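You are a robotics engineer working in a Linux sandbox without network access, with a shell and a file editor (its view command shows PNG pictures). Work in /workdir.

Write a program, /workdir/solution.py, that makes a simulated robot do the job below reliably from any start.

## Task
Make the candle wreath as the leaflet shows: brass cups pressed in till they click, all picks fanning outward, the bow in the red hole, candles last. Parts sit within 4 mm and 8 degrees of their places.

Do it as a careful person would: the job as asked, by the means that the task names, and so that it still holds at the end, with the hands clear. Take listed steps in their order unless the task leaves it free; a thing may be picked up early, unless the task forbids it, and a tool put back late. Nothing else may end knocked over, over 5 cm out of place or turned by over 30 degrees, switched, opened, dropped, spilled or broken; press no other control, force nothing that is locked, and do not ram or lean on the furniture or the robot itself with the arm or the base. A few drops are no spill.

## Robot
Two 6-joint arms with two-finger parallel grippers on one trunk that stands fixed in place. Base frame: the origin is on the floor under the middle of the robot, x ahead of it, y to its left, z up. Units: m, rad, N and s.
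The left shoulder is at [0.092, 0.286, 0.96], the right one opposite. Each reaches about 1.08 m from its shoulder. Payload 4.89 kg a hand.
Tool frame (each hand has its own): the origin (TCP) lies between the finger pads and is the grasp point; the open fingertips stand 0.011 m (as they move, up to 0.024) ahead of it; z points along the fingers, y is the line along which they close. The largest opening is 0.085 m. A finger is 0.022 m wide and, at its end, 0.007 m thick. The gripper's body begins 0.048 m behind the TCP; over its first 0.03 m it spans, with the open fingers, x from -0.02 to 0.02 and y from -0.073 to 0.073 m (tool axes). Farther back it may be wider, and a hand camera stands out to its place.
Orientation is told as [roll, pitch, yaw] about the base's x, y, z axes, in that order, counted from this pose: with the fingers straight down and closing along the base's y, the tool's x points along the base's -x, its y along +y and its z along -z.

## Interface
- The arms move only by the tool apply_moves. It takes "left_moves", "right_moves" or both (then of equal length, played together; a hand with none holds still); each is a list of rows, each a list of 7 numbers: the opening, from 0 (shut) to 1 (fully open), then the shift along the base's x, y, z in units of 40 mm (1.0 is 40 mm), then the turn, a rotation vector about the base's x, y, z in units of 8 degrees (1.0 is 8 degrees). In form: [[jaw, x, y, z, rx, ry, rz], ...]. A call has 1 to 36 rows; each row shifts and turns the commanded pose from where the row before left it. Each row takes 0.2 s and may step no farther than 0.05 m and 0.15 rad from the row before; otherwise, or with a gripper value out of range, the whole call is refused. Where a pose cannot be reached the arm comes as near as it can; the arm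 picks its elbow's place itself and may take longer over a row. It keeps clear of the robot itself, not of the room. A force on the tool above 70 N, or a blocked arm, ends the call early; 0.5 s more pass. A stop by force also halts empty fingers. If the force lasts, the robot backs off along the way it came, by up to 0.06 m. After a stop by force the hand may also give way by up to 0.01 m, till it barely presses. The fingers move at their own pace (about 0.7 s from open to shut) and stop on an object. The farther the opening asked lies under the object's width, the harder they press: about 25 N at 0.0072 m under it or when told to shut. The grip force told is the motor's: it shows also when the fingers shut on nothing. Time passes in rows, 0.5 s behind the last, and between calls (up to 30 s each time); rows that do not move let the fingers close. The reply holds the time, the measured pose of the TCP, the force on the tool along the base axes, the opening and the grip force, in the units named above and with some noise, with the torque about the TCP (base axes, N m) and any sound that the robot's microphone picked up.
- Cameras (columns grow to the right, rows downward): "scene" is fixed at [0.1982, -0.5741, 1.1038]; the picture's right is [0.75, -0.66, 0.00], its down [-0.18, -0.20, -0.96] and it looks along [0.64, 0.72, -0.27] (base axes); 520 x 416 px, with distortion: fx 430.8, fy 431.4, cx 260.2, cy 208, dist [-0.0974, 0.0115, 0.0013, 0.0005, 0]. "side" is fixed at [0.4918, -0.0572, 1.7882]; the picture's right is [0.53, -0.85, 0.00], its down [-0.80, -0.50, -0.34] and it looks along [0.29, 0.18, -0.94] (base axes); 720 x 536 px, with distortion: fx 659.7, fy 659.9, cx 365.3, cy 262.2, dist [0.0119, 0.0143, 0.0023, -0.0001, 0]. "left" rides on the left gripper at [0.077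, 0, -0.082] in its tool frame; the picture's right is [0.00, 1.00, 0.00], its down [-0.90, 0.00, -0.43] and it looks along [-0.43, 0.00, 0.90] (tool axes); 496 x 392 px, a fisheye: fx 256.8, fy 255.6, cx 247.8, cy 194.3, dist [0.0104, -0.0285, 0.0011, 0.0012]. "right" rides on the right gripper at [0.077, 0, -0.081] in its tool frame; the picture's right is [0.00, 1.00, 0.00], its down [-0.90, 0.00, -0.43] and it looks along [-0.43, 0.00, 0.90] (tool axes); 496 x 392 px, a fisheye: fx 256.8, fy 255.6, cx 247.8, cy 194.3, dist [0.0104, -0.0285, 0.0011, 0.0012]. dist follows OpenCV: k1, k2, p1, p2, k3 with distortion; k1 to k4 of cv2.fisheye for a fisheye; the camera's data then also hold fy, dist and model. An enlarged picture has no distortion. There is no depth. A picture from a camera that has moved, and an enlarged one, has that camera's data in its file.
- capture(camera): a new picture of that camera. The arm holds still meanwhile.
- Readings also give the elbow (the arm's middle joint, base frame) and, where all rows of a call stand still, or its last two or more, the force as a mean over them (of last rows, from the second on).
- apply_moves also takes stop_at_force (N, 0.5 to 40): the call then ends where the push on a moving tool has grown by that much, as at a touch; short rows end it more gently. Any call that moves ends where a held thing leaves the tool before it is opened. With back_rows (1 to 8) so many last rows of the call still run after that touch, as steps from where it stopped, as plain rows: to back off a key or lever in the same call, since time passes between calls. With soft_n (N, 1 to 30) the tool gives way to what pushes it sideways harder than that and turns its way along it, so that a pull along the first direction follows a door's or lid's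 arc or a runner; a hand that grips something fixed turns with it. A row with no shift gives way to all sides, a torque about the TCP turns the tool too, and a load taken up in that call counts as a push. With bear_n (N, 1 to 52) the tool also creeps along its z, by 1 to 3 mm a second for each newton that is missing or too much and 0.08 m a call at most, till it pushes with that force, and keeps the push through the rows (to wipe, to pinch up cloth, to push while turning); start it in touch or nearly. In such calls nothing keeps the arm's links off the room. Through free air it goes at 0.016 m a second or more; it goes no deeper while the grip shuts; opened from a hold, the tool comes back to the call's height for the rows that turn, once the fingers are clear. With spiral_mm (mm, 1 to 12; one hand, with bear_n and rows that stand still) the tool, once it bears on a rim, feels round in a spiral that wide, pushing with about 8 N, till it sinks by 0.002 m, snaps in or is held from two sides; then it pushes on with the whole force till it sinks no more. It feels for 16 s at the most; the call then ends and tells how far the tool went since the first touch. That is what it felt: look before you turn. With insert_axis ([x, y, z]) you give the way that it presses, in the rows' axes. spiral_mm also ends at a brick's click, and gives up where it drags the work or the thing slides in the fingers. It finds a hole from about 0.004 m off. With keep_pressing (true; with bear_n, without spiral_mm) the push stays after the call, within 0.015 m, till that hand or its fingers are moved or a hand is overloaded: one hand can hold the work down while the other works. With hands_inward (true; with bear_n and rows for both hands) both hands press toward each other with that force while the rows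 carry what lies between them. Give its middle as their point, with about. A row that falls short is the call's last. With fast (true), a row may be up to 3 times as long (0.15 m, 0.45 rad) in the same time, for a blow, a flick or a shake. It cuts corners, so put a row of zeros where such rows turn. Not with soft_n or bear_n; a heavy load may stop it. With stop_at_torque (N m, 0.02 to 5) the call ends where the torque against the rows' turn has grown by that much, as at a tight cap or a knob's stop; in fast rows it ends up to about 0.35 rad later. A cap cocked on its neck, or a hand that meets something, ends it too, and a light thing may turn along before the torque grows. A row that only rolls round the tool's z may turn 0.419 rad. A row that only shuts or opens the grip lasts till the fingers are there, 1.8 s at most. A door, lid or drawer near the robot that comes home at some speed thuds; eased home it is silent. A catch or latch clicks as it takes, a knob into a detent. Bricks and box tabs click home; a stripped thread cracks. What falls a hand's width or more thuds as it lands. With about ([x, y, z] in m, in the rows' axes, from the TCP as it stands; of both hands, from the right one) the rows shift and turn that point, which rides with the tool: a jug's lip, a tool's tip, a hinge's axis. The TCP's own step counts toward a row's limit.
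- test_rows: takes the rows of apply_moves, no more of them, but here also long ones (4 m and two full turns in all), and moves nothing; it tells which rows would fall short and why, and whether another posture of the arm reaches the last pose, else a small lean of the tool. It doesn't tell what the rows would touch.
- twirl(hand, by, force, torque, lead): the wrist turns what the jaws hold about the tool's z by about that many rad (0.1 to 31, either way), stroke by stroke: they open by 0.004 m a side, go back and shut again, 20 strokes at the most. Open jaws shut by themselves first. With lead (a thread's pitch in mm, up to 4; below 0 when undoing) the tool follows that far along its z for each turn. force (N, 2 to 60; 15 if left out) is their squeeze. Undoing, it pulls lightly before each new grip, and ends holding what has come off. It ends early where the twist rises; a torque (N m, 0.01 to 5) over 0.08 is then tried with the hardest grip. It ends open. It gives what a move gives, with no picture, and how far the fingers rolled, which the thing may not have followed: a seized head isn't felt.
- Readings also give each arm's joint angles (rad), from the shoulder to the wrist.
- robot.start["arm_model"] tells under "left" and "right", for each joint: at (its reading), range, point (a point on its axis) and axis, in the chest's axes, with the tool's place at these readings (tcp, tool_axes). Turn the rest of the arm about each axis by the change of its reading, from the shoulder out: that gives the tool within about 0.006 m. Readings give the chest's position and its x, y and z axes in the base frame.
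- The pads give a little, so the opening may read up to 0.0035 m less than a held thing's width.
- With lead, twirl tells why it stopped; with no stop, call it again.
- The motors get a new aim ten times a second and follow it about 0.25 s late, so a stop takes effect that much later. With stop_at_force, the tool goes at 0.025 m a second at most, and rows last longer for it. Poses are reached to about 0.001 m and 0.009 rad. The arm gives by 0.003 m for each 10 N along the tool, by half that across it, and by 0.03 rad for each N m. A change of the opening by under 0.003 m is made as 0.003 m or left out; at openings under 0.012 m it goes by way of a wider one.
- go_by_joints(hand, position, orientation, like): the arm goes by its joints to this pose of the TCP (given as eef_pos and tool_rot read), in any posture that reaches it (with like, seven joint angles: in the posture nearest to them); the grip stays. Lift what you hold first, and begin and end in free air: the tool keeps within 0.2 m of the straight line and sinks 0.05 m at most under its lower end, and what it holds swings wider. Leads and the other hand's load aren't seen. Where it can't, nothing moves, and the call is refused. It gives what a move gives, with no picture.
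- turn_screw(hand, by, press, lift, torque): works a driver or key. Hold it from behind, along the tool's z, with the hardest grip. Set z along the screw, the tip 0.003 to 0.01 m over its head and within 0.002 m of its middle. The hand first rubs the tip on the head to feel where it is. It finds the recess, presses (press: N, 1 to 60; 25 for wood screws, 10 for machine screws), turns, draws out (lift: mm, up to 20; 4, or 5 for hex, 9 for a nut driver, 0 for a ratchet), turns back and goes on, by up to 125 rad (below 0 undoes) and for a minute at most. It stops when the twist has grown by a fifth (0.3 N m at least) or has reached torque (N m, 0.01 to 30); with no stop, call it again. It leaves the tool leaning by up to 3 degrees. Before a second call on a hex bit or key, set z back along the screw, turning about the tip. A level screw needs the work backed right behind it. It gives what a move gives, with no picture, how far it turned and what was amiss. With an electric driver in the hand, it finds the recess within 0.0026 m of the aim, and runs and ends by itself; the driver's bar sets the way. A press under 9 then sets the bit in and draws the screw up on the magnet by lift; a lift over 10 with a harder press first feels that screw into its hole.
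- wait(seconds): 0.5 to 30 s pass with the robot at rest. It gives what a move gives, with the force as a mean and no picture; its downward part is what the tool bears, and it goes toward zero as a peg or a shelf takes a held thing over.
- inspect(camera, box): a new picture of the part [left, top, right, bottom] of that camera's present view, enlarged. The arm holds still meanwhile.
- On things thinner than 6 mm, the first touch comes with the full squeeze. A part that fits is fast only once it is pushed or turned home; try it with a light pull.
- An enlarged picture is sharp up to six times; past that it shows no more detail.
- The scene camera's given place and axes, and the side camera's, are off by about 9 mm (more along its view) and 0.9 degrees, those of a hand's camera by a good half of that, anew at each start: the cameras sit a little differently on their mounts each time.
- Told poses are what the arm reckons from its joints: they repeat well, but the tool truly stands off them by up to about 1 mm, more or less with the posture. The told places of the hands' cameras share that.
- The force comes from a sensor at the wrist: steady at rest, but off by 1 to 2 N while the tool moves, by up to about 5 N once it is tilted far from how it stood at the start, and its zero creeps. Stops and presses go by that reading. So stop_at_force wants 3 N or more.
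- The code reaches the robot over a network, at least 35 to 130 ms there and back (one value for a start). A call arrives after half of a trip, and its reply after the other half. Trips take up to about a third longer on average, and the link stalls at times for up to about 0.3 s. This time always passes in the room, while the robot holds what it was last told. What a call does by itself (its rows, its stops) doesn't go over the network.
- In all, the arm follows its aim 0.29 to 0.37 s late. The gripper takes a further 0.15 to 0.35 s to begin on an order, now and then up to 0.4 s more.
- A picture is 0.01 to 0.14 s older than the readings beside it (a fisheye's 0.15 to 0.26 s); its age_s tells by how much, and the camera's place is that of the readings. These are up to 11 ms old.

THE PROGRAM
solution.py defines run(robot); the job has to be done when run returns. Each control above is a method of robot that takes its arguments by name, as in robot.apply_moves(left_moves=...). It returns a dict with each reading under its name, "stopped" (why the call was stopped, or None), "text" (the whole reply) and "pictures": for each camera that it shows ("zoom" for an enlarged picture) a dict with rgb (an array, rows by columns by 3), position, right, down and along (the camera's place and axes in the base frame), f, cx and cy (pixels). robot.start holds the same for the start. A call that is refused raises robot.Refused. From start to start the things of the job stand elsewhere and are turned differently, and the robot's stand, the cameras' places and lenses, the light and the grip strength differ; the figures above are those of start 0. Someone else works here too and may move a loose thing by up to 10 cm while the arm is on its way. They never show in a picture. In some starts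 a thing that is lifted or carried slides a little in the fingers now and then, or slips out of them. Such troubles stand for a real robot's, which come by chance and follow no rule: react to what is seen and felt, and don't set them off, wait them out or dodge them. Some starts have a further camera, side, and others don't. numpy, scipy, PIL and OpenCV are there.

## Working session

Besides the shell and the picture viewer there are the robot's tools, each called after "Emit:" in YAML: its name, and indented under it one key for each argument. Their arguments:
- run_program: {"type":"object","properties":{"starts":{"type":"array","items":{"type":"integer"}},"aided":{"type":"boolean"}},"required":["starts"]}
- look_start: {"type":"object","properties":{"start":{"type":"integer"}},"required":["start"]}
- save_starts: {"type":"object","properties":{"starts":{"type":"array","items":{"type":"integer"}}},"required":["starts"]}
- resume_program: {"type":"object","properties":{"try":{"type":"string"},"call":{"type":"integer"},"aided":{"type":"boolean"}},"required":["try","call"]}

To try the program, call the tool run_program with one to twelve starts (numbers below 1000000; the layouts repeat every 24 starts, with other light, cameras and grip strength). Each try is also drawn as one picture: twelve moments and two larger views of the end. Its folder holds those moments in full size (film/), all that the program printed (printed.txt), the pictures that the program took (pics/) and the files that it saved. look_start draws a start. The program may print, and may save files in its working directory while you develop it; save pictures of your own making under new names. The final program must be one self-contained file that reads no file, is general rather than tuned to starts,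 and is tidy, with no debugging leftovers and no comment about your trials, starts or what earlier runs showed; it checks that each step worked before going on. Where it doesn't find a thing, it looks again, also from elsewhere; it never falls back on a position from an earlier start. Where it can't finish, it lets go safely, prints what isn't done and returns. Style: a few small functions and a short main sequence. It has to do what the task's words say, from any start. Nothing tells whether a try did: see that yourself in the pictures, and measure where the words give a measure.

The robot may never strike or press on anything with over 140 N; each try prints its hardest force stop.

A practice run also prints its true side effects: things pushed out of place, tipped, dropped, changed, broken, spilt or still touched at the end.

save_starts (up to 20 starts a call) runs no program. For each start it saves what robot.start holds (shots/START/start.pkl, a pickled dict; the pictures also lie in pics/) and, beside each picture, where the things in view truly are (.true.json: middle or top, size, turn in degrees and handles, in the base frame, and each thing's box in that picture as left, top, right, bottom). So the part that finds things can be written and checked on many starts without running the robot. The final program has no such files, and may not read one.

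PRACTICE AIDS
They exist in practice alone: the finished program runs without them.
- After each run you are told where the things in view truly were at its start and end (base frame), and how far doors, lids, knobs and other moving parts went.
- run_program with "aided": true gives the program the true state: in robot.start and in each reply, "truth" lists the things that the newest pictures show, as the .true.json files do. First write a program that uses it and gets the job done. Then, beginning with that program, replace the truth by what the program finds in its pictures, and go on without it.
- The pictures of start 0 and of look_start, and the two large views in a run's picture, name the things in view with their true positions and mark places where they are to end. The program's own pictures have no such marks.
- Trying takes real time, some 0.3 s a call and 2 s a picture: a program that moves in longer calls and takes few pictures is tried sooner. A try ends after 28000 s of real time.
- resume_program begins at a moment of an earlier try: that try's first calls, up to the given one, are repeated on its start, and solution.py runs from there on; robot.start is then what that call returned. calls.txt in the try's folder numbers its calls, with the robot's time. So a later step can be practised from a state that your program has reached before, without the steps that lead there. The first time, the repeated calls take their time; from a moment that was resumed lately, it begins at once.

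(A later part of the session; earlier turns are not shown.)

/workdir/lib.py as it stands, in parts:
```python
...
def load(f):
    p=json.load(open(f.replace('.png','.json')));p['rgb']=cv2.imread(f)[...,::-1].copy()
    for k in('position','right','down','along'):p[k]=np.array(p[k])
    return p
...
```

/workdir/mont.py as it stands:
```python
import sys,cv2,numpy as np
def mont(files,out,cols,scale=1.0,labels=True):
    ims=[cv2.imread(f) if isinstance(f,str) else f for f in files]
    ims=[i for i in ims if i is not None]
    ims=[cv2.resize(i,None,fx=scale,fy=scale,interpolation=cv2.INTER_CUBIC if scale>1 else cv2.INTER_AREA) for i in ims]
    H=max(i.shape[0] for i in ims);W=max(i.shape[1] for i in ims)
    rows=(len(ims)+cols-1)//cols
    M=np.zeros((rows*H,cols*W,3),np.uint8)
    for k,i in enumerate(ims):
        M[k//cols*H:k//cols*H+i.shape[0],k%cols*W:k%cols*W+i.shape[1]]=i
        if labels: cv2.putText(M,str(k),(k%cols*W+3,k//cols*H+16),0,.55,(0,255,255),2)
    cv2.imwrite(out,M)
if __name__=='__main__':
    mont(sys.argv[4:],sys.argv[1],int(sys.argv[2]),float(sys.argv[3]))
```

Emit:
run_program:
  starts: [0,2,5,10]
  aided: true

```text
start 0: the program ran to its end; ended at 562 s after 334 calls; force stops 0; side effects: none; picture: runs/007_start0/film.png
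truly, at the start (base frame, m): dinner candle middle [0.925, -0.049, 0.79], turned -90.0 degrees; dinner candle middle [0.925, -0.1, 0.79], turned -90.0 degrees; dinner candle middle [0.925, -0.151, 0.79], turned -90.0 degrees; willow pick middle [0.835, 0.476, 0.769], turned 90.0 degrees; willow pick middle [0.833, -0.225, 0.769], turned -90.0 degrees; willow pick middle [0.671, 0.475, 0.769], turned 90.0 degrees; bud pick middle [0.67, -0.226, 0.769], turned -90.0 degrees; bud pick middle [0.67, -0.105, 0.769], turned -90.0 degrees; bud pick middle [0.752, 0.355, 0.769], turned 90.0 degrees; fern pick middle [0.752, -0.106, 0.769], turned -90.0 degrees; fern pick middle [0.752, -0.225, 0.769], turned -90.0 degrees; fern pick middle [0.67, 0.356, 0.769], turned 90.0 degrees; berry pick middle [0.833, -0.106, 0.769], turned -90.0 degrees; berry pick middle [0.753, 0.476, 0.769], turned 90.0 degrees; berry pick middle [0.835, 0.356, 0.769], turned 90.0 degrees; bow pick middle [0.925, -0.236, 0.777], turned -90.0 degrees
truly, at the end (base frame, m): dinner candle middle [0.892, 0.124, 0.818], turned -81.0 degrees; dinner candle middle [0.722, 0.25, 0.773], turned 141.0 degrees; dinner candle middle [0.748, 0.079, 0.772], turned 159.0 degrees; willow pick middle [0.917, 0.169, 0.773], turned 16.0 degrees; willow pick middle [0.828, -0.227, 0.769], turned -88.0 degrees; willow pick middle [0.705, 0.216, 0.773], turned 135.0 degrees; bud pick middle [0.662, -0.225, 0.769], turned -92.0 degrees; bud pick middle [0.674, 0.176, 0.764], turned 155.0 degrees; bud pick middle [0.889, 0.214, 0.773], turned 45.0 degrees; fern pick middle [0.683, 0.066, 0.774], turned -140.0 degrees; fern pick middle [0.746, -0.226, 0.769], turned -89.0 degrees; fern pick middle [0.842, 0.245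, 0.773], turned 74.0 degrees; berry pick middle [0.704, 0.034, 0.773], turned -134.0 degrees; berry pick middle [0.797, 0.253, 0.773], turned 91.0 degrees; berry pick middle [0.915, 0.073, 0.773], turned -22.0 degrees; bow pick middle [0.772, 0.124, 0.769], turned -36.0 degrees
0356 0.8637] err [-0.1 -0.2 -0.5] rot [-7.  -6.5 46.7] F [2.7 0.8 8.5] w 0.0209 {'bear_n': 12, 'spiral_mm': 4, 'insert_axis': [0, 0, -1]}  ['the right tool went since the first touch: [-0.0001, -0.0004, -0.0004]']
   depth 16.2
  r 527.2 [0.7616 0.0356 0.8637] err [-0.2  0.   0. ] rot [-6.9 -6.4 46.7] F [2.2 0.6 8.4] w 0.0209   
  r 529.4 [0.7612 0.0356 0.8637] err [-0.6  0.   0. ] rot [-6.9 -6.4 46.7] F [ 0.6 -0.1 -0.4] w 0.0349   
  r 531.1 [0.7609 0.0347 0.9131] err [-0.7 -0.7 -4.4] rot [-6.7 -5.8 47.3] F [ 0.7  1.5 -0.9] w 0.0349   
   truth dinner candle [0.748, 0.079, 0.772] 159.0 123 [0.735, 0.809] want -111.7
candle 13 right 3.1 20 30 25
  r 533.6 [ 0.9222 -0.1014  0.8921] err [-0.8 -1.1 -4.3] rot [-14.3  -8.5  45.3] F [-0.1  1.3 -0.6] w 0.0349   
  r 535.6 [ 0.9219 -0.1011  0.8149] err [-1.1 -0.8 -4.9] rot [-14.3  -8.5  45.3] F [0.8 1.  0. ] w 0.0349   
  r 536.9 [ 0.9179 -0.0989  0.8138] err [-5.1  1.4 -6. ] rot [-13.1  -7.2  45.5] F [-9.6  4.5 -0.1] w 0.0302   
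  r 539.2 [ 0.9218 -0.101   0.926 ] err [-1.2 -0.7 -4.8] rot [-14.2  -8.6  45.1] F [ 0.3  1.1 -1.3] w 0.0209   
  r 542.7 [0.7564 0.2093 0.8927] err [-1.4 -0.2 -5.1] rot [-12.3 -11.   44.9] F [ 0.4  1.3 -1.1] w 0.0209   
  r 543.7 [0.7568 0.2095 0.8663] err [-1.   0.  -4.5] rot [-12.3 -11.1  45. ] F [ 0.3  0.3 -0.2] w 0.0209   
  r 545.3 [0.7565 0.2093 0.8617] err [-1.3 -0.2 19.9] rot [-12.3 -11.1  45. ] F [0.1 1.1 1. ] w 0.0209 {'stop_at_force': 8} stopped in row 5 (right hand): the force on the tool changed by as much as was asked; the commanded pose now lies on the row's line, as far along as the tool got ["stopped in row 5 (right hand): the force on the tool changed by as much as was asked; the commanded pose now lies on the row's line, as far along as the tool got"]
   depth 13.9
  r 546.4 [0.7565 0.2093 0.8617] err [0. 0. 0.] rot [-12.3 -11.1  45. ] F [-0.3  1.2  0.4] w 0.0209   
  r 547.7 [0.7564 0.2093 0.8616] err [-0.1  0.  -0.1] rot [-12.3 -11.1  45. ] F [-0.4  1.  -0.6] w 0.0349   
  r 549.5 [0.7576 0.2091 0.9171] err [-0.2 -0.4 -0.7] rot [-12.3 -11.1  45. ] F [ 0.5  1.3 -0.8] w 0.0349   
   truth berry pick [0.797, 0.253, 0.773] 91.0 8 [0.743, 0.804] want 113.3
  r 555.0 [ 0.5004 -0.4798  1.0297] err [ 0.4  0.2 -0.3] rot [ 3.9 -3.4 47.7] F [ 0.4  0.7 -0.4] w 0.0349   
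  l 558.5 [0.7653 0.1265 0.993 ] err [-1.6  0.5 -0.8] rot [-0.1  0.  -0.2] F [-1.  -0.3 -0.4] w 0.0349   
  l 562.0 [0.4989 0.4802 1.0296] err [-1.1  0.2 -0.4] rot [-0.2  0.  -0.2] F [-0.3 -0.2 -0.6] w 0.0349

start 2: the program crashed; ended at 57 s after 30 calls; force stops 0; side effects: none; picture: runs/007_start2/film.png
truly, at the start (base frame, m): dinner candle middle [0.925, -0.199, 0.79], turned -90.0 degrees; dinner candle middle [0.925, -0.25, 0.79], turned -90.0 degrees; dinner candle middle [0.925, -0.301, 0.79], turned -90.0 degrees; willow pick middle [0.835, 0.326, 0.769], turned 90.0 degrees; willow pick middle [0.833, -0.375, 0.769], turned -90.0 degrees; willow pick middle [0.671, 0.325, 0.769], turned 90.0 degrees; bud pick middle [0.67, -0.376, 0.769], turned -90.0 degrees; bud pick middle [0.67, -0.255, 0.769], turned -90.0 degrees; bud pick middle [0.752, 0.205, 0.769], turned 90.0 degrees; fern pick middle [0.752, -0.256, 0.769], turned -90.0 degrees; fern pick middle [0.752, -0.375, 0.769], turned -90.0 degrees; fern pick middle [0.67, 0.206, 0.769], turned 90.0 degrees; berry pick middle [0.833, -0.256, 0.769], turned -90.0 degrees; berry pick middle [0.753, 0.326, 0.769], turned 90.0 degrees; berry pick middle [0.835, 0.206, 0.769], turned 90.0 degrees; bow pick middle [0.925, -0.386, 0.777], turned -90.0 degrees
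truly, at the end (base frame, m): dinner candle middle [0.925, -0.199, 0.79], turned -90.0 degrees; dinner candle middle [0.925, -0.25, 0.79], turned -90.0 degrees; dinner candle middle [0.925, -0.301, 0.79], turned -90.0 degrees; willow pick middle [0.835, 0.326, 0.769], turned 90.0 degrees; willow pick middle [0.833, -0.375, 0.769], turned -90.0 degrees; willow pick middle [0.671, 0.325, 0.769], turned 90.0 degrees; bud pick middle [0.67, -0.376, 0.769], turned -90.0 degrees; bud pick middle [0.67, -0.255, 0.769], turned -90.0 degrees; bud pick middle [0.752, 0.205, 0.769], turned 90.0 degrees; fern pick middle [0.752, -0.256, 0.769], turned -90.0 degrees; fern pick middle [0.752, -0.375, 0.769], turned -90.0 degrees; fern pick middle [0.67, 0.206, 0.769], turned 90.0 degrees; berry pick middle [0.833, -0.256, 0.769], turned -90.0 degrees; berry pick middle [0.753, 0.326, 0.769], turned 90.0 degrees; berry pick middle [0.835, 0.206, 0.769], turned 90.0 degrees; bow pick middle [0.925, -0.386, 0.777], turned -90.0 degrees
3 -0.3  0.3] rot [0.1 0.  0. ] F [-0.1  0.2  0. ] w 0.0851   
  l 7.0 [ 7.291e-01 -2.000e-04  8.964e-01] err [-0.8  0.2 -0.1] rot [-0.  0.  0.] F [-0.4  1.3  1. ] w 0.0851   
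  l 10.6 [0.8042 0.0202 0.9251] err [-0.3  0.6 -0.6] rot [0.2 0.1 0.1] F [0.2 0.8 0.1] w 0.0851   
  l 16.4 [ 0.7698 -0.0672  0.9252] err [ 0.9 -0.2 -0.5] rot [-0.1 -0.2 -0. ] F [-0.7  0.1  0.2] w 0.0851   
  l 19.1 [ 0.7977 -0.0348  0.9223] err [ 0.7  0.4 -0.2] rot [-0.1  0.2  0.2] F [-0.5 -0.2  0.3] w 0.0851   
calib [0.7982, -0.0257, 0.7663, 3.1343, -0.0023, 0.0025, -0.0045, -0.0022, 0.0029, -0.0073, 0.095] 0.362 [16, 16, 16, 16]
  l 24.4 [0.7774 0.1739 0.9656] err [ 1.2 -0.4 -0.7] rot [-0.1 -0.1  0.1] F [-0.1 -0.1 -0.1] w 0.0851   
  l 26.5 [0.777  0.3143 0.9653] err [ 0.8  0.  -1. ] rot [-0.2 -0.2  0.1] F [-0.2  0.1  0.2] w 0.0851   
  l 28.2 [0.8435 0.2741 0.9582] err [ 1.7 -0.2 -1.2] rot [-0.   0.1  0.2] F [-1.1  0.   0.5] w 0.0851   
  l 30.2 [0.7694 0.2441 0.9643] err [ 0.7 -0.2 -0.8] rot [ 0.1 -0.1  0.1] F [0.4 0.  0.6] w 0.0851   
  l 33.7 [0.5011 0.4797 1.0285] err [ 1.1 -0.3 -1.5] rot [-0.1 -0.   0.1] F [-0.1  0.   0.2] w 0.0851   
  r 37.5 [ 0.6598 -0.0504  1.0802] err [-0.2 -0.4  0.2] rot [0. 0. 0.] F [-0.3 -0.1 -1.1] w 0.0851   
  r 39.8 [ 0.7416 -0.0426  0.8979] err [-0.3 -0.3  1. ] rot [-0.3 -0.1  0.1] F [-0.5 -0.1  0.1] w 0.0851   
  r 43.4 [0.7849 0.0225 0.9266] err [0.3 0.5 0.6] rot [-0.  -0.  -0.3] F [-0.2 -0.5 -0.8] w 0.0851   
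  r 49.1 [ 0.8149 -0.0656  0.9266] err [-0.4  0.9  0.6] rot [ 0.1 -0.2 -0. ] F [0.  1.4 0.1] w 0.0851   
  r 56.4 [ 0.8118 -0.0094  0.923 ] err [0.9 1.9 0.1] rot [-0.1 -0.1  0.3] F [ 0.  -0.1 -0.6] w 0.0851   
Traceback (most recent call last):
  File "solution.py", line 264, in run
    for h in arms:cal(h)
                  ~~~^^^
  File "solution.py", line 231, in cal
    h.ring,h.m=calibrate(V,ring)
               ~~~~~~~~~^^^^^^^^
  File "solution.py", line 114, in calibrate
    obs.append((p,[d[0] for d in D],project(q,[d[1] for d in D])))
                                    ~~~~~~~^^^^^^^^^^^^^^^^^^^^^
  File "solution.py", line 7, in project
    P=np.asarray(P,float)-np.asarray(p['position'])
      ~~~~~~~~~~~~~~~~~~~^~~~~~~~~~~~~~~~~~~~~~~~~~
ValueError: operands could not be broadcast together with shapes (0,) (3,)

start 5: the program ran to its end; ended at 552 s after 339 calls; force stops 0; side effects: none; picture: runs/007_start5/film.png
truly, at the start (base frame, m): dinner candle middle [0.925, -0.099, 0.79], turned -90.0 degrees; dinner candle middle [0.925, -0.15, 0.79], turned -90.0 degrees; dinner candle middle [0.925, -0.201, 0.79], turned -90.0 degrees; willow pick middle [0.835, 0.426, 0.769], turned 90.0 degrees; willow pick middle [0.833, -0.275, 0.769], turned -90.0 degrees; willow pick middle [0.671, 0.425, 0.769], turned 90.0 degrees; bud pick middle [0.67, -0.276, 0.769], turned -90.0 degrees; bud pick middle [0.67, -0.155, 0.769], turned -90.0 degrees; bud pick middle [0.752, 0.305, 0.769], turned 90.0 degrees; fern pick middle [0.752, -0.156, 0.769], turned -90.0 degrees; fern pick middle [0.752, -0.275, 0.769], turned -90.0 degrees; fern pick middle [0.67, 0.306, 0.769], turned 90.0 degrees; berry pick middle [0.833, -0.156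, 0.769], turned -90.0 degrees; berry pick middle [0.753, 0.426, 0.769], turned 90.0 degrees; berry pick middle [0.835, 0.306, 0.769], turned 90.0 degrees; bow pick middle [0.925, -0.286, 0.777], turned -90.0 degrees
truly, at the end (base frame, m): dinner candle middle [0.896, 0.075, 0.818], turned -110.0 degrees; dinner candle middle [0.764, 0.163, 0.818], turned -80.0 degrees; dinner candle middle [0.764, -0.013, 0.818], turned -90.0 degrees; willow pick middle [0.92, 0.123, 0.773], turned 20.0 degrees; willow pick middle [0.8, -0.054, 0.773], turned -89.0 degrees; willow pick middle [0.709, 0.167, 0.773], turned 135.0 degrees; bud pick middle [0.846, -0.045, 0.773], turned -74.0 degrees; bud pick middle [0.68, 0.124, 0.773], turned 160.0 degrees; bud pick middle [0.892, 0.166, 0.773], turned 45.0 degrees; fern pick middle [0.68, 0.027, 0.773], turned -161.0 degrees; fern pick middle [0.892, -0.016, 0.773], turned -45.0 degrees; fern pick middle [0.845, 0.196, 0.773], turned 75.0 degrees; berry pick middle [0.708, -0.016, 0.773], turned -135.0 degrees; berry pick middle [0.8, 0.204, 0.773], turned 92.0 degrees; berry pick middle [0.92, 0.028, 0.773], turned -16.0 degrees; bow pick middle [0.686, 0.072, 0.775], turned -180.0 degrees
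commanded pose now lies on the row's line, as far along as the tool got ["stopped in row 8 (right hand): the force on the tool changed by as much as was asked; the commanded pose now lies on the row's line, as far along as the tool got"]
   depth -0.9
  r 515.1 [ 0.7611 -0.0128  0.8446] err [0. 0. 0.] rot [ 0.1 -0.6  0.4] F [-0.2 -0.1  1.1] w 0.0208   
  r 516.6 [ 0.7611 -0.0128  0.8446] err [0. 0. 0.] rot [ 0.1 -0.6  0.4] F [-0.2 -0.1  0.6] w 0.0356   
  r 518.6 [ 0.7604 -0.0136  0.9152] err [-0.4 -0.2 -0.3] rot [ 0.2 -0.8  0.4] F [-0.6 -0.3  0.7] w 0.0356   
   truth dinner candle [0.764, -0.013, 0.818] -90.0 0 [0.769, 0.867] want -112.5
candle 13 right 2.2 30 40 15
  r 521.2 [ 0.9211 -0.1514  0.8947] err [-0.2 -0.3 -0.2] rot [ 0.3 -0.9  0.4] F [-0.3  0.8  1. ] w 0.0356   
  r 523.3 [ 0.9207 -0.1518  0.8177] err [-0.6 -0.7 -0.2] rot [ 0.3 -1.   0.4] F [-0.2 -0.2  1. ] w 0.0356   
  r 524.7 [ 0.9208 -0.1518  0.8178] err [-0.5 -0.7 -0.1] rot [ 0.4 -0.9  0.4] F [-0.3  0.6  1.5] w 0.0208   
  r 527.2 [ 0.9208 -0.1517  0.9289] err [-0.5 -0.6 -0. ] rot [ 0.2 -0.9  0.4] F [ 0.1 -0.5  0.1] w 0.0208   
  r 530.8 [0.7607 0.1608 0.896 ] err [ 0.5 -0.4  0.1] rot [ 0.5 -1.   0.2] F [-0.2 -0.3  1.3] w 0.0208   
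  r 531.9 [0.7604 0.1606 0.8691] err [ 0.2 -0.6  0.2] rot [ 0.5 -1.   0.2] F [-0.4 -0.2  0.8] w 0.0208   
  r 534.5 [0.7597 0.1606 0.8459] err [-0.5 -0.6  6. ] rot [ 0.5 -1.   0.2] F [-0.3  0.5  2.4] w 0.0208 {'stop_at_force': 8} stopped in row 8 (right hand): the force on the tool changed by as much as was asked; the commanded pose now lies on the row's line, as far along as the tool got ["stopped in row 8 (right hand): the force on the tool changed by as much as was asked; the commanded pose now lies on the row's line, as far along as the tool got"]
   depth -0.0
  r 535.6 [0.7597 0.1606 0.8459] err [0. 0. 0.] rot [ 0.5 -1.   0.2] F [-0.7  0.7  1.3] w 0.0208   
  r 537.1 [0.7606 0.1612 0.8457] err [ 0.9  0.6 -0.2] rot [ 0.5 -1.   0.2] F [-0.5  0.1  1.4] w 0.0356   
  r 539.1 [0.7606 0.1613 0.9154] err [ 0.4  0.1 -0.5] rot [ 0.5 -1.   0.2] F [-0.8 -0.2  0.8] w 0.0356   
   truth dinner candle [0.764, 0.163, 0.818] -80.0 0 [0.769, 0.867] want 112.5
  r 544.7 [ 0.5005 -0.4791  1.0291] err [ 0.5  0.9 -0.9] rot [-0.1 -0.7  0.7] F [0.  0.2 0.7] w 0.0356   
  l 548.5 [0.7673 0.0774 0.9928] err [-0.9  0.8 -1. ] rot [ 0.1  0.3 -0.3] F [-0.2  0.   0.7] w 0.0264   
  l 552.4 [0.4982 0.4805 1.0293] err [-1.8  0.5 -0.7] rot [ 0.   0.2 -0.3] F [ 0.2 -0.5  0.5] w 0.0264

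start 10: the program ran to its end; ended at 562 s after 343 calls; force stops 0; side effects: none; picture: runs/007_start10/film.png
truly, at the start (base frame, m): dinner candle middle [0.925, -0.149, 0.79], turned -90.0 degrees; dinner candle middle [0.925, -0.2, 0.79], turned -90.0 degrees; dinner candle middle [0.925, -0.251, 0.79], turned -90.0 degrees; willow pick middle [0.835, 0.376, 0.769], turned 90.0 degrees; willow pick middle [0.833, -0.325, 0.769], turned -90.0 degrees; willow pick middle [0.671, 0.375, 0.769], turned 90.0 degrees; bud pick middle [0.67, -0.326, 0.769], turned -90.0 degrees; bud pick middle [0.67, -0.205, 0.769], turned -90.0 degrees; bud pick middle [0.752, 0.255, 0.769], turned 90.0 degrees; fern pick middle [0.752, -0.206, 0.769], turned -90.0 degrees; fern pick middle [0.752, -0.325, 0.769], turned -90.0 degrees; fern pick middle [0.67, 0.256, 0.769], turned 90.0 degrees; berry pick middle [0.833, -0.206, 0.769], turned -90.0 degrees; berry pick middle [0.753, 0.376, 0.769], turned 90.0 degrees; berry pick middle [0.835, 0.256, 0.769], turned 90.0 degrees; bow pick middle [0.925, -0.336, 0.777], turned -90.0 degrees
truly, at the end (base frame, m): dinner candle middle [0.765, 0.113, 0.818], turned -90.0 degrees; dinner candle middle [0.764, -0.062, 0.818], turned -90.0 degrees; dinner candle middle [0.895, 0.025, 0.818], turned -90.0 degrees; willow pick middle [0.921, 0.081, 0.764], turned 33.0 degrees; willow pick middle [0.8, -0.104, 0.773], turned -88.0 degrees; willow pick middle [0.707, 0.12, 0.764], turned 135.0 degrees; bud pick middle [0.845, -0.096, 0.773], turned -75.0 degrees; bud pick middle [0.68, 0.074, 0.773], turned 159.0 degrees; bud pick middle [0.892, 0.116, 0.773], turned 45.0 degrees; fern pick middle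 [0.892, -0.066, 0.773], turned -45.0 degrees; fern pick middle [0.681, -0.024, 0.773], turned -158.0 degrees; fern pick middle [0.846, 0.146, 0.773], turned 74.0 degrees; berry pick middle [0.708, -0.066, 0.773], turned -135.0 degrees; berry pick middle [0.801, 0.154, 0.773], turned 89.0 degrees; berry pick middle [0.921, -0.022, 0.772], turned -15.0 degrees; bow pick middle [0.672, 0.03, 0.781], turned 172.0 degrees
-0.0629  0.9164] err [ 0.2  0.6 -0.1] rot [0.1 0.6 0. ] F [ 0.1 -0.2 -0.3] w 0.0355   
   truth dinner candle [0.764, -0.062, 0.818] -90.0 0 [0.769, 0.867] want -112.9
candle 13 right 1.4 20 20 15
  r 528.4 [ 0.9197 -0.151   0.8957] err [-0.3 -0.1 -0.3] rot [ 0.2  0.5 -0. ] F [-0.3 -0.1  0.1] w 0.0355   
  r 530.5 [ 0.9199 -0.151   0.8182] err [-0.1 -0.1 -0.8] rot [ 0.2  0.5 -0. ] F [-0.2 -0.1  0.4] w 0.0355   
  r 532.1 [ 0.9199 -0.1511  0.8182] err [-0.1 -0.2 -0.8] rot [ 0.2  0.5 -0. ] F [-0.2 -0.2  0.4] w 0.0207   
  r 534.6 [ 0.9199 -0.1509  0.9296] err [-0.1 -0.  -0.4] rot [ 0.2  0.5 -0. ] F [-0.4 -0.1 -0.4] w 0.0207   
  r 537.7 [0.7603 0.1124 0.8963] err [-0.2  0.4 -0.7] rot [ 0.3  0.4 -0. ] F [-0.5 -0.7 -0.2] w 0.0207   
  r 538.8 [0.7602 0.1125 0.8694] err [-0.3  0.5 -0.6] rot [ 0.2  0.5 -0. ] F [-0.1 -0.3 -0.1] w 0.0207   
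  r 540.5 [0.7604 0.1121 0.8623] err [-0.1  0.1 21.3] rot [ 0.2  0.5 -0. ] F [-0.7 -0.2  0.2] w 0.0207 {'stop_at_force': 8} stopped in row 5 (right hand): the force on the tool changed by as much as was asked; the commanded pose now lies on the row's line, as far along as the tool got ["stopped in row 5 (right hand): the force on the tool changed by as much as was asked; the commanded pose now lies on the row's line, as far along as the tool got"]
  r 543.4 [0.76   0.1116 0.8465] err [ -0.4  -0.5 -15.8] rot [-0.3  1.2 -0.1] F [-0.5 -0.4  2. ] w 0.0207 {'bear_n': 12, 'spiral_mm': 4, 'insert_axis': [0, 0, -1]} stopped in row 2 (right hand): it sank and bears again, or is held from two sides; the commanded pose is now the measured one ['the right tool went since the first touch: [0.0002, 0.0, -0.0144]', 'stopped in row 2 (right hand): it sank and bears again, or is held from two sides; the commanded pose is now the measured one']
   depth -0.5
  r 544.6 [0.76   0.1116 0.8465] err [0. 0. 0.] rot [-0.3  1.2 -0.1] F [-0.5 -0.2  1.1] w 0.0207   
  r 546.1 [0.76   0.1116 0.8465] err [0. 0. 0.] rot [-0.3  1.2 -0.1] F [-0.2 -0.2  0.4] w 0.0355   
  r 548.0 [0.7603 0.1122 0.9165] err [-0.2  0.2 -0.5] rot [-0.3  1.3 -0. ] F [-0.3 -0.4 -0.3] w 0.0355   
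   truth dinner candle [0.765, 0.113, 0.818] -90.0 0 [0.769, 0.867] want 112.1
  r 552.9 [ 0.5001 -0.4804  1.0286] err [ 0.1 -0.4 -1.4] rot [ 0.   1.  -0.1] F [0.8 0.1 0. ] w 0.0355   
  l 557.2 [0.7683 0.0251 0.9942] err [-0.8 -0.1  0.1] rot [-0.5  0.1  0. ] F [-0.5  0.1  0.3] w 0.0264   
  l 561.5 [0.4997 0.4789 1.0288] err [-0.3 -1.1 -1.2] rot [-0.6  0.   0. ] F [0.4 0.2 0.1] w 0.0264
```

```bash
cd /workdir; for d in $(ls -d runs/* | tail -4); do echo $d; grep -v '^  [lr] ' $d/printed.txt | cut -c1-150 | paste -sd' ' | sed 's/ \(cup\|willow\|bud\|fern\|berry\|bow\|candle\) \([0-9]* [lr]\)/\n\1 \2/g'; done
```

```text
runs/007_start0
calib [0.7988, 0.126, 0.7656, 3.1392, 0.0, -0.0022, -0.0071, -0.0013, -0.0038, 0.0003, 0.095] 0.339 [16, 16, 16, 16] calib [0.7997, 0.1247, 0.7664, 3.155, -0.0019, -0.0024, 0.0001, 0.003, 0.008, -0.0108, 0.095] 0.36 [16, 16, 16, 16]
cup 8 left 0.0 0 0 10    depth -3.0    truth dinner candle [0.925, -0.049, 0.79] -90.0 0 [0.741, 0.839] want -0.1
cup 3 left 0.0 -10 -10 10    depth -2.5    truth fern pick [0.752, -0.106, 0.769] -90.0 3 [0.742, 0.797] want -112.6
cup 13 left 0.0 0 0 10    depth -2.7    truth bud pick [0.752, 0.355, 0.769] 90.0 3 [0.742, 0.797] want 112.4
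willow 4 right 2.2 -50 -50 25 LOST [{'name': 'dinner candle', 'centre': [0.925, -0.049, 0.79], 'size': [0.021, 0.021, 0.098], 'yaw': -90.0, 'tilt': 0, 'foot_top_z': [0.741, 0.839]}, {'n
willow 9 left 1.8 80 12 20    depth -0.8    truth willow pick [0.919, 0.174, 0.773] 22.0 8 [0.742, 0.804] want 22.4
willow 14 left 2.4 80 125 20    depth -1.0    truth willow pick [0.709, 0.216, 0.773] 135.0 9 [0.742, 0.804] want 134.9
bud 5 right 2.2 -50 -28 25 LOST [{'name': 'dinner candle', 'centre': [0.925, -0.049, 0.79], 'size': [0.021, 0.021, 0.098], 'yaw': -90.0, 'tilt': 0, 'foot_top_z': [0.741, 0.839]}, {'n
bud 10 left 1.4 70 25 20    depth 0.5    truth bud pick [0.892, 0.216, 0.773] 45.0 9 [0.741, 0.805] want 44.9
bud 15 left 3.8 -50 -162 25    depth 9.4    truth bud pick [0.677, 0.176, 0.764] 155.0 33 [0.72, 0.808] want 157.4
fern 6 right 2.4 -50 -5 25 LOST [{'name': 'dinner candle', 'centre': [0.925, -0.049, 0.79], 'size': [0.021, 0.021, 0.098], 'yaw': -90.0, 'tilt': 0, 'foot_top_z': [0.741, 0.839]}, {'n
fern 11 left 1.4 70 48 20    depth -3.7    truth fern pick [0.848, 0.245, 0.773] 70.0 8 [0.743, 0.804] want 67.4
fern 1 left 2.0 -90 -158 10    depth 0.6    truth fern pick [0.681, 0.077, 0.773] -159.0 7 [0.743, 0.804] want -157.6
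berry 7 left 2.4 70 -42 25    depth -0.3    truth berry pick [0.918, 0.074, 0.773] -24.0 8 [0.742, 0.804] want -22.6
berry 12 left 2.0 70 70 25    depth -0.7    truth berry pick [0.8, 0.254, 0.773] 91.0 8 [0.743, 0.804] want 89.9
berry 2 left 3.3 -40 -85 30    depth 0.0    truth berry pick [0.708, 0.035, 0.773] -137.0 8 [0.742, 0.804] want -135.1
bow 0 right 10.1 90 0 15    depth 8.4    truth bow pick [0.701, 0.124, 0.777] 172.0 17 [0.732, 0.823] want -179.2
candle 8 left 1.8 -30 -20 30    depth 0.4    truth dinner candle [0.892, 0.124, 0.818] -81.0 0 [0.769, 0.867] want -0.1
candle 3 right 0.5 20 20 15    depth 16.2    truth dinner candle [0.748, 0.079, 0.772] 159.0 123 [0.735, 0.809] want -111.7
candle 13 right 3.1 20 30 25    depth 13.9    truth berry pick [0.797, 0.253, 0.773] 91.0 8 [0.743, 0.804] want 113.3
runs/007_start10
calib [0.801, 0.0252, 0.7659, 3.137, 0.0008, 0.0033, 0.0016, -0.0009, -0.0123, 0.0039, 0.095] 0.231 [16, 16, 16, 16] calib [0.7992, 0.0251, 0.766, 3.1345, 0.0013, 0.004, -0.0098, -0.0041, -0.004, -0.0023, 0.095] 0.39 [16, 16, 16, 16]
cup 8 left 0.2 -10 -20 15    depth -2.0    truth dinner candle [0.925, -0.149, 0.79] -90.0 0 [0.741, 0.839] want -0.3
cup 3 left 0.8 -20 -20 10    depth 0.3    truth fern pick [0.752, -0.205, 0.769] -90.0 3 [0.742, 0.797] want -112.8
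cup 13 left 0.0 0 0 10    depth -1.0    truth bud pick [0.752, 0.256, 0.769] 90.0 3 [0.742, 0.797] want 112.2
willow 4 right 1.7 -60 -60 15    depth -0.9    truth willow pick [0.8, -0.103, 0.774] -90.0 7 [0.743, 0.804] want -90.4
willow 9 left 1.9 80 12 20    depth 12.4    truth willow pick [0.92, 0.08, 0.765] 33.0 36 [0.72, 0.81] want 22.2
willow 14 left 2.5 80 125 20    depth 5.4    truth willow pick [0.707, 0.119, 0.769] 136.0 24 [0.729, 0.809] want 134.7
bud 5 right 1.4 -60 -38 15    depth -0.3    truth bud pick [0.849, -0.094, 0.773] -68.0 7 [0.743, 0.804] want -67.9
bud 10 left 1.5 70 25 20    depth 0.0    truth bud pick [0.891, 0.117, 0.773] 46.0 9 [0.74, 0.805] want 44.7
bud 15 left 4.7 -60 -172 15    depth -0.7    truth bud pick [0.681, 0.075, 0.774] 156.0 7 [0.743, 0.804] want 157.2
fern 6 right 1.5 -60 -15 15    depth -0.6    truth fern pick [0.892, -0.066, 0.773] -45.0 9 [0.74, 0.805] want -45.4
fern 11 left 1.5 70 48 20    depth 0.3    truth fern pick [0.849, 0.144, 0.773] 69.0 7 [0.743, 0.804] want 67.2
fern 1 right 2.4 -60 -128 15    depth -0.1    truth fern pick [0.681, -0.025, 0.773] -157.0 8 [0.742, 0.804] want -157.9
berry 7 left 2.5 70 -42 25    depth -1.3    truth berry pick [0.92, -0.023, 0.773] -18.0 9 [0.741, 0.804] want -22.8
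berry 12 left 2.1 70 70 25    depth -0.8    truth berry pick [0.801, 0.154, 0.774] 90.0 7 [0.743, 0.804] want 89.7
berry 2 right 2.9 -40 -85 30    depth -0.1    truth berry pick [0.708, -0.066, 0.773] -135.0 8 [0.742, 0.804] want -135.4
bow 0 right 8.4 90 0 15    depth 9.8    truth bow pick [0.672, 0.03, 0.781] 173.0 7 [0.743, 0.818] want 179.6
candle 8 right 0.9 20 20 25    depth 0.5    truth dinner candle [0.895, 0.024, 0.818] -90.0 0 [0.769, 0.867] want -0.4
candle 3 right 0.0 30 30 10    depth -1.0    truth dinner candle [0.764, -0.062, 0.818] -90.0 0 [0.769, 0.867] want -112.9
candle 13 right 1.4 20 20 15    depth -0.5    truth dinner candle [0.765, 0.113, 0.818] -90.0 0 [0.769, 0.867] want 112.1
runs/007_start2
runs/007_start5
calib [0.8001, 0.0766, 0.7656, 3.1414, -0.002, 0.0031, 0.0011, -0.0045, -0.0048, -0.0106, 0.095] 0.335 [16, 16, 16, 16] calib [0.7989, 0.0754, 0.7649, 3.1417, 0.0008, -0.0014, -0.0087, -0.006, 0.0079, 0.0022, 0.095] 0.323 [16, 16, 16, 16]
cup 8 left 0.1 0 0 15    depth -1.4    truth dinner candle [0.925, -0.099, 0.79] -90.0 0 [0.741, 0.839] want -0.0
cup 3 left 0.1 -10 -10 10    depth 0.2    truth fern pick [0.752, -0.155, 0.769] -90.0 3 [0.742, 0.797] want -112.5
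cup 13 left 0.0 0 0 10    depth -0.5    truth bud pick [0.752, 0.306, 0.769] 90.0 3 [0.742, 0.797] want 112.5
willow 4 right 1.8 -50 -50 25    depth -0.9    truth willow pick [0.8, -0.054, 0.774] -90.0 7 [0.743, 0.804] want -90.0
willow 9 left 1.9 80 12 20    depth -0.7    truth willow pick [0.919, 0.125, 0.773] 23.0 8 [0.742, 0.804] want 22.5
willow 14 left 2.5 80 125 20    depth -0.4    truth willow pick [0.709, 0.167, 0.773] 135.0 8 [0.742, 0.804] want 135.0
bud 5 right 1.4 -60 -38 15    depth -1.4    truth bud pick [0.849, -0.044, 0.773] -69.0 7 [0.743, 0.804] want -67.5
bud 10 left 1.4 70 25 20    depth 0.6    truth bud pick [0.891, 0.167, 0.773] 45.0 9 [0.741, 0.804] want 45.0
bud 15 left 4.1 -60 -172 15    depth -0.6    truth bud pick [0.681, 0.125, 0.773] 156.0 7 [0.743, 0.804] want 157.5
fern 6 right 1.8 -50 -5 25    depth -1.3    truth fern pick [0.892, -0.016, 0.773] -45.0 9 [0.74, 0.805] want -45.0
fern 11 left 1.5 70 48 20    depth -0.1    truth fern pick [0.848, 0.195, 0.773] 70.0 8 [0.743, 0.804] want 67.5
fern 1 left 2.6 -90 -158 10    depth -0.6    truth fern pick [0.681, 0.027, 0.773] -158.0 7 [0.743, 0.804] want -157.5
berry 7 left 2.4 70 -42 25    depth -0.0    truth berry pick [0.919, 0.026, 0.773] -21.0 8 [0.742, 0.804] want -22.5
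berry 12 left 2.0 70 70 25    depth -0.8    truth berry pick [0.8, 0.204, 0.773] 91.0 8 [0.743, 0.804] want 90.0
berry 2 right 3.3 -30 -75 25    depth -0.4    truth berry pick [0.708, -0.015, 0.773] -137.0 8 [0.742, 0.804] want -135.0
bow 0 right 9.2 90 0 15    depth 1.4    truth bow pick [0.686, 0.072, 0.775] -180.0 29 [0.728, 0.822] want -180.0
candle 8 right 2.1 60 40 30    depth -1.1    truth dinner candle [0.896, 0.075, 0.818] -110.0 0 [0.769, 0.867] want 0.0
candle 3 right 0.0 30 30 10    depth -0.9    truth dinner candle [0.764, -0.013, 0.818] -90.0 0 [0.769, 0.867] want -112.5
candle 13 right 2.2 30 40 15    depth -0.0    truth dinner candle [0.764, 0.163, 0.818] -80.0 0 [0.769, 0.867] want 112.5
```

```bash
cd /workdir; cat > sh.py <<'E'
import sys,pickle,glob
from mont import mont
d=glob.glob('runs/%s'%sys.argv[1])[0]
L=pickle.load(open(d+'/log.pkl','rb'))
I=[l['rgb'][...,::-1].copy() for l in L if l['tag'] in sys.argv[2].split(',')]
if len(sys.argv)>3:I=eval('I[%s]'%sys.argv[3]) if ':' in sys.argv[3] else [I[int(i)] for i in sys.argv[3].split(',')]
out=sys.argv[4] if len(sys.argv)>4 else 'a'
mont(I,'v/%s.png'%out,min(4,len(I)) if len(I)<=16 else 6,(.95 if len(I)>2 else 1.6) if len(I)<=16 else .62)
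E
python3 sh.py 007_start5 seat,done 6,7,8,9,36,37,28,29,30,31,34,35 a; python3 sh.py 007_start5 final : b; grep -n 'reach\|ring\|calib' runs/007_start0/printed.txt | cut -c1-330 | head; sed -n 12,20p runs/007_start0/printed.txt | cut -c1-200
```

```text
7:calib [0.7988, 0.126, 0.7656, 3.1392, 0.0, -0.0022, -0.0071, -0.0013, -0.0038, 0.0003, 0.095] 0.339 [16, 16, 16, 16]
15:  r 42.4 [0.7685 0.1527 0.9299] err [-5.3 -9.8 -3.9] rot [-1.1 -1.5  9.9] F [ 1.5  0.4 -0.6] w 0.0853   ['right hand out of reach, approached as far as the arm can: row 11 (row 11: joint 3 at its end (1 is at the shoulder); short by 0.005 m and 0.052 rad)']
17:  r 53.9 [0.7995 0.1113 0.9266] err [ -5.3 -22.3  -4.1] rot [-3.5 -3.1 47.2] F [1.2 0.6 0.6] w 0.0853   ['right hand out of reach, approached as far as the arm can: row 26 (row 26: joint 3 at its end (1 is at the shoulder); short by 0.003 m and 0.052 rad)']
18:calib [0.7997, 0.1247, 0.7664, 3.155, -0.0019, -0.0024, 0.0001, 0.003, 0.008, -0.0108, 0.095] 0.36 [16, 16, 16, 16]
  l 33.3 [0.4994 0.4782 1.0286] err [-0.6 -1.8 -1.4] rot [0.  0.  0.2] F [-0.4  0.8  0. ] w 0.0853   
  r 37.0 [ 0.6598 -0.0499  1.0802] err [-0.2  0.1  0.2] rot [0. 0. 0.] F [ 0.4 -0.5  0.2] w 0.0853   
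  r 39.4 [0.7408 0.0925 0.9052] err [-0.6  0.1  0.5] rot [ 0.2  0.2 -0.3] F [ 0.1  0.9 -0.5] w 0.0853   
  r 42.4 [0.7685 0.1527 0.9299] err [-5.3 -9.8 -3.9] rot [-1.1 -1.5  9.9] F [ 1.5  0.4 -0.6] w 0.0853   ['right hand out of reach, approached as far as the arm can: row 11 (row 11: joint 3 at its end 
  r 47.9 [0.812  0.0696 0.9304] err [ -5.6 -10.1  -3.4] rot [ 1.3  1.  10.2] F [-0.5  0.8 -0.1] w 0.0853   
  r 53.9 [0.7995 0.1113 0.9266] err [ -5.3 -22.3  -4.1] rot [-3.5 -3.1 47.2] F [1.2 0.6 0.6] w 0.0853   ['right hand out of reach, approached as far as the arm can: row 26 (row 26: joint 3 at its end 
calib [0.7997, 0.1247, 0.7664, 3.155, -0.0019, -0.0024, 0.0001, 0.003, 0.008, -0.0108, 0.095] 0.36 [16, 16, 16, 16]
  r 58.8 [ 0.773  -0.0973  0.9633] err [ -4.7 -22.   -3.1] rot [ 4.  -3.  47.3] F [ 0.1  0.9 -0.2] w 0.0853   
  r 60.8 [ 0.7732 -0.2367  0.9632] err [ -4.5 -21.4  -3.2] rot [ 4.  -3.  47.3] F [ 0.   0.5 -0.3] w 0.0853   
```

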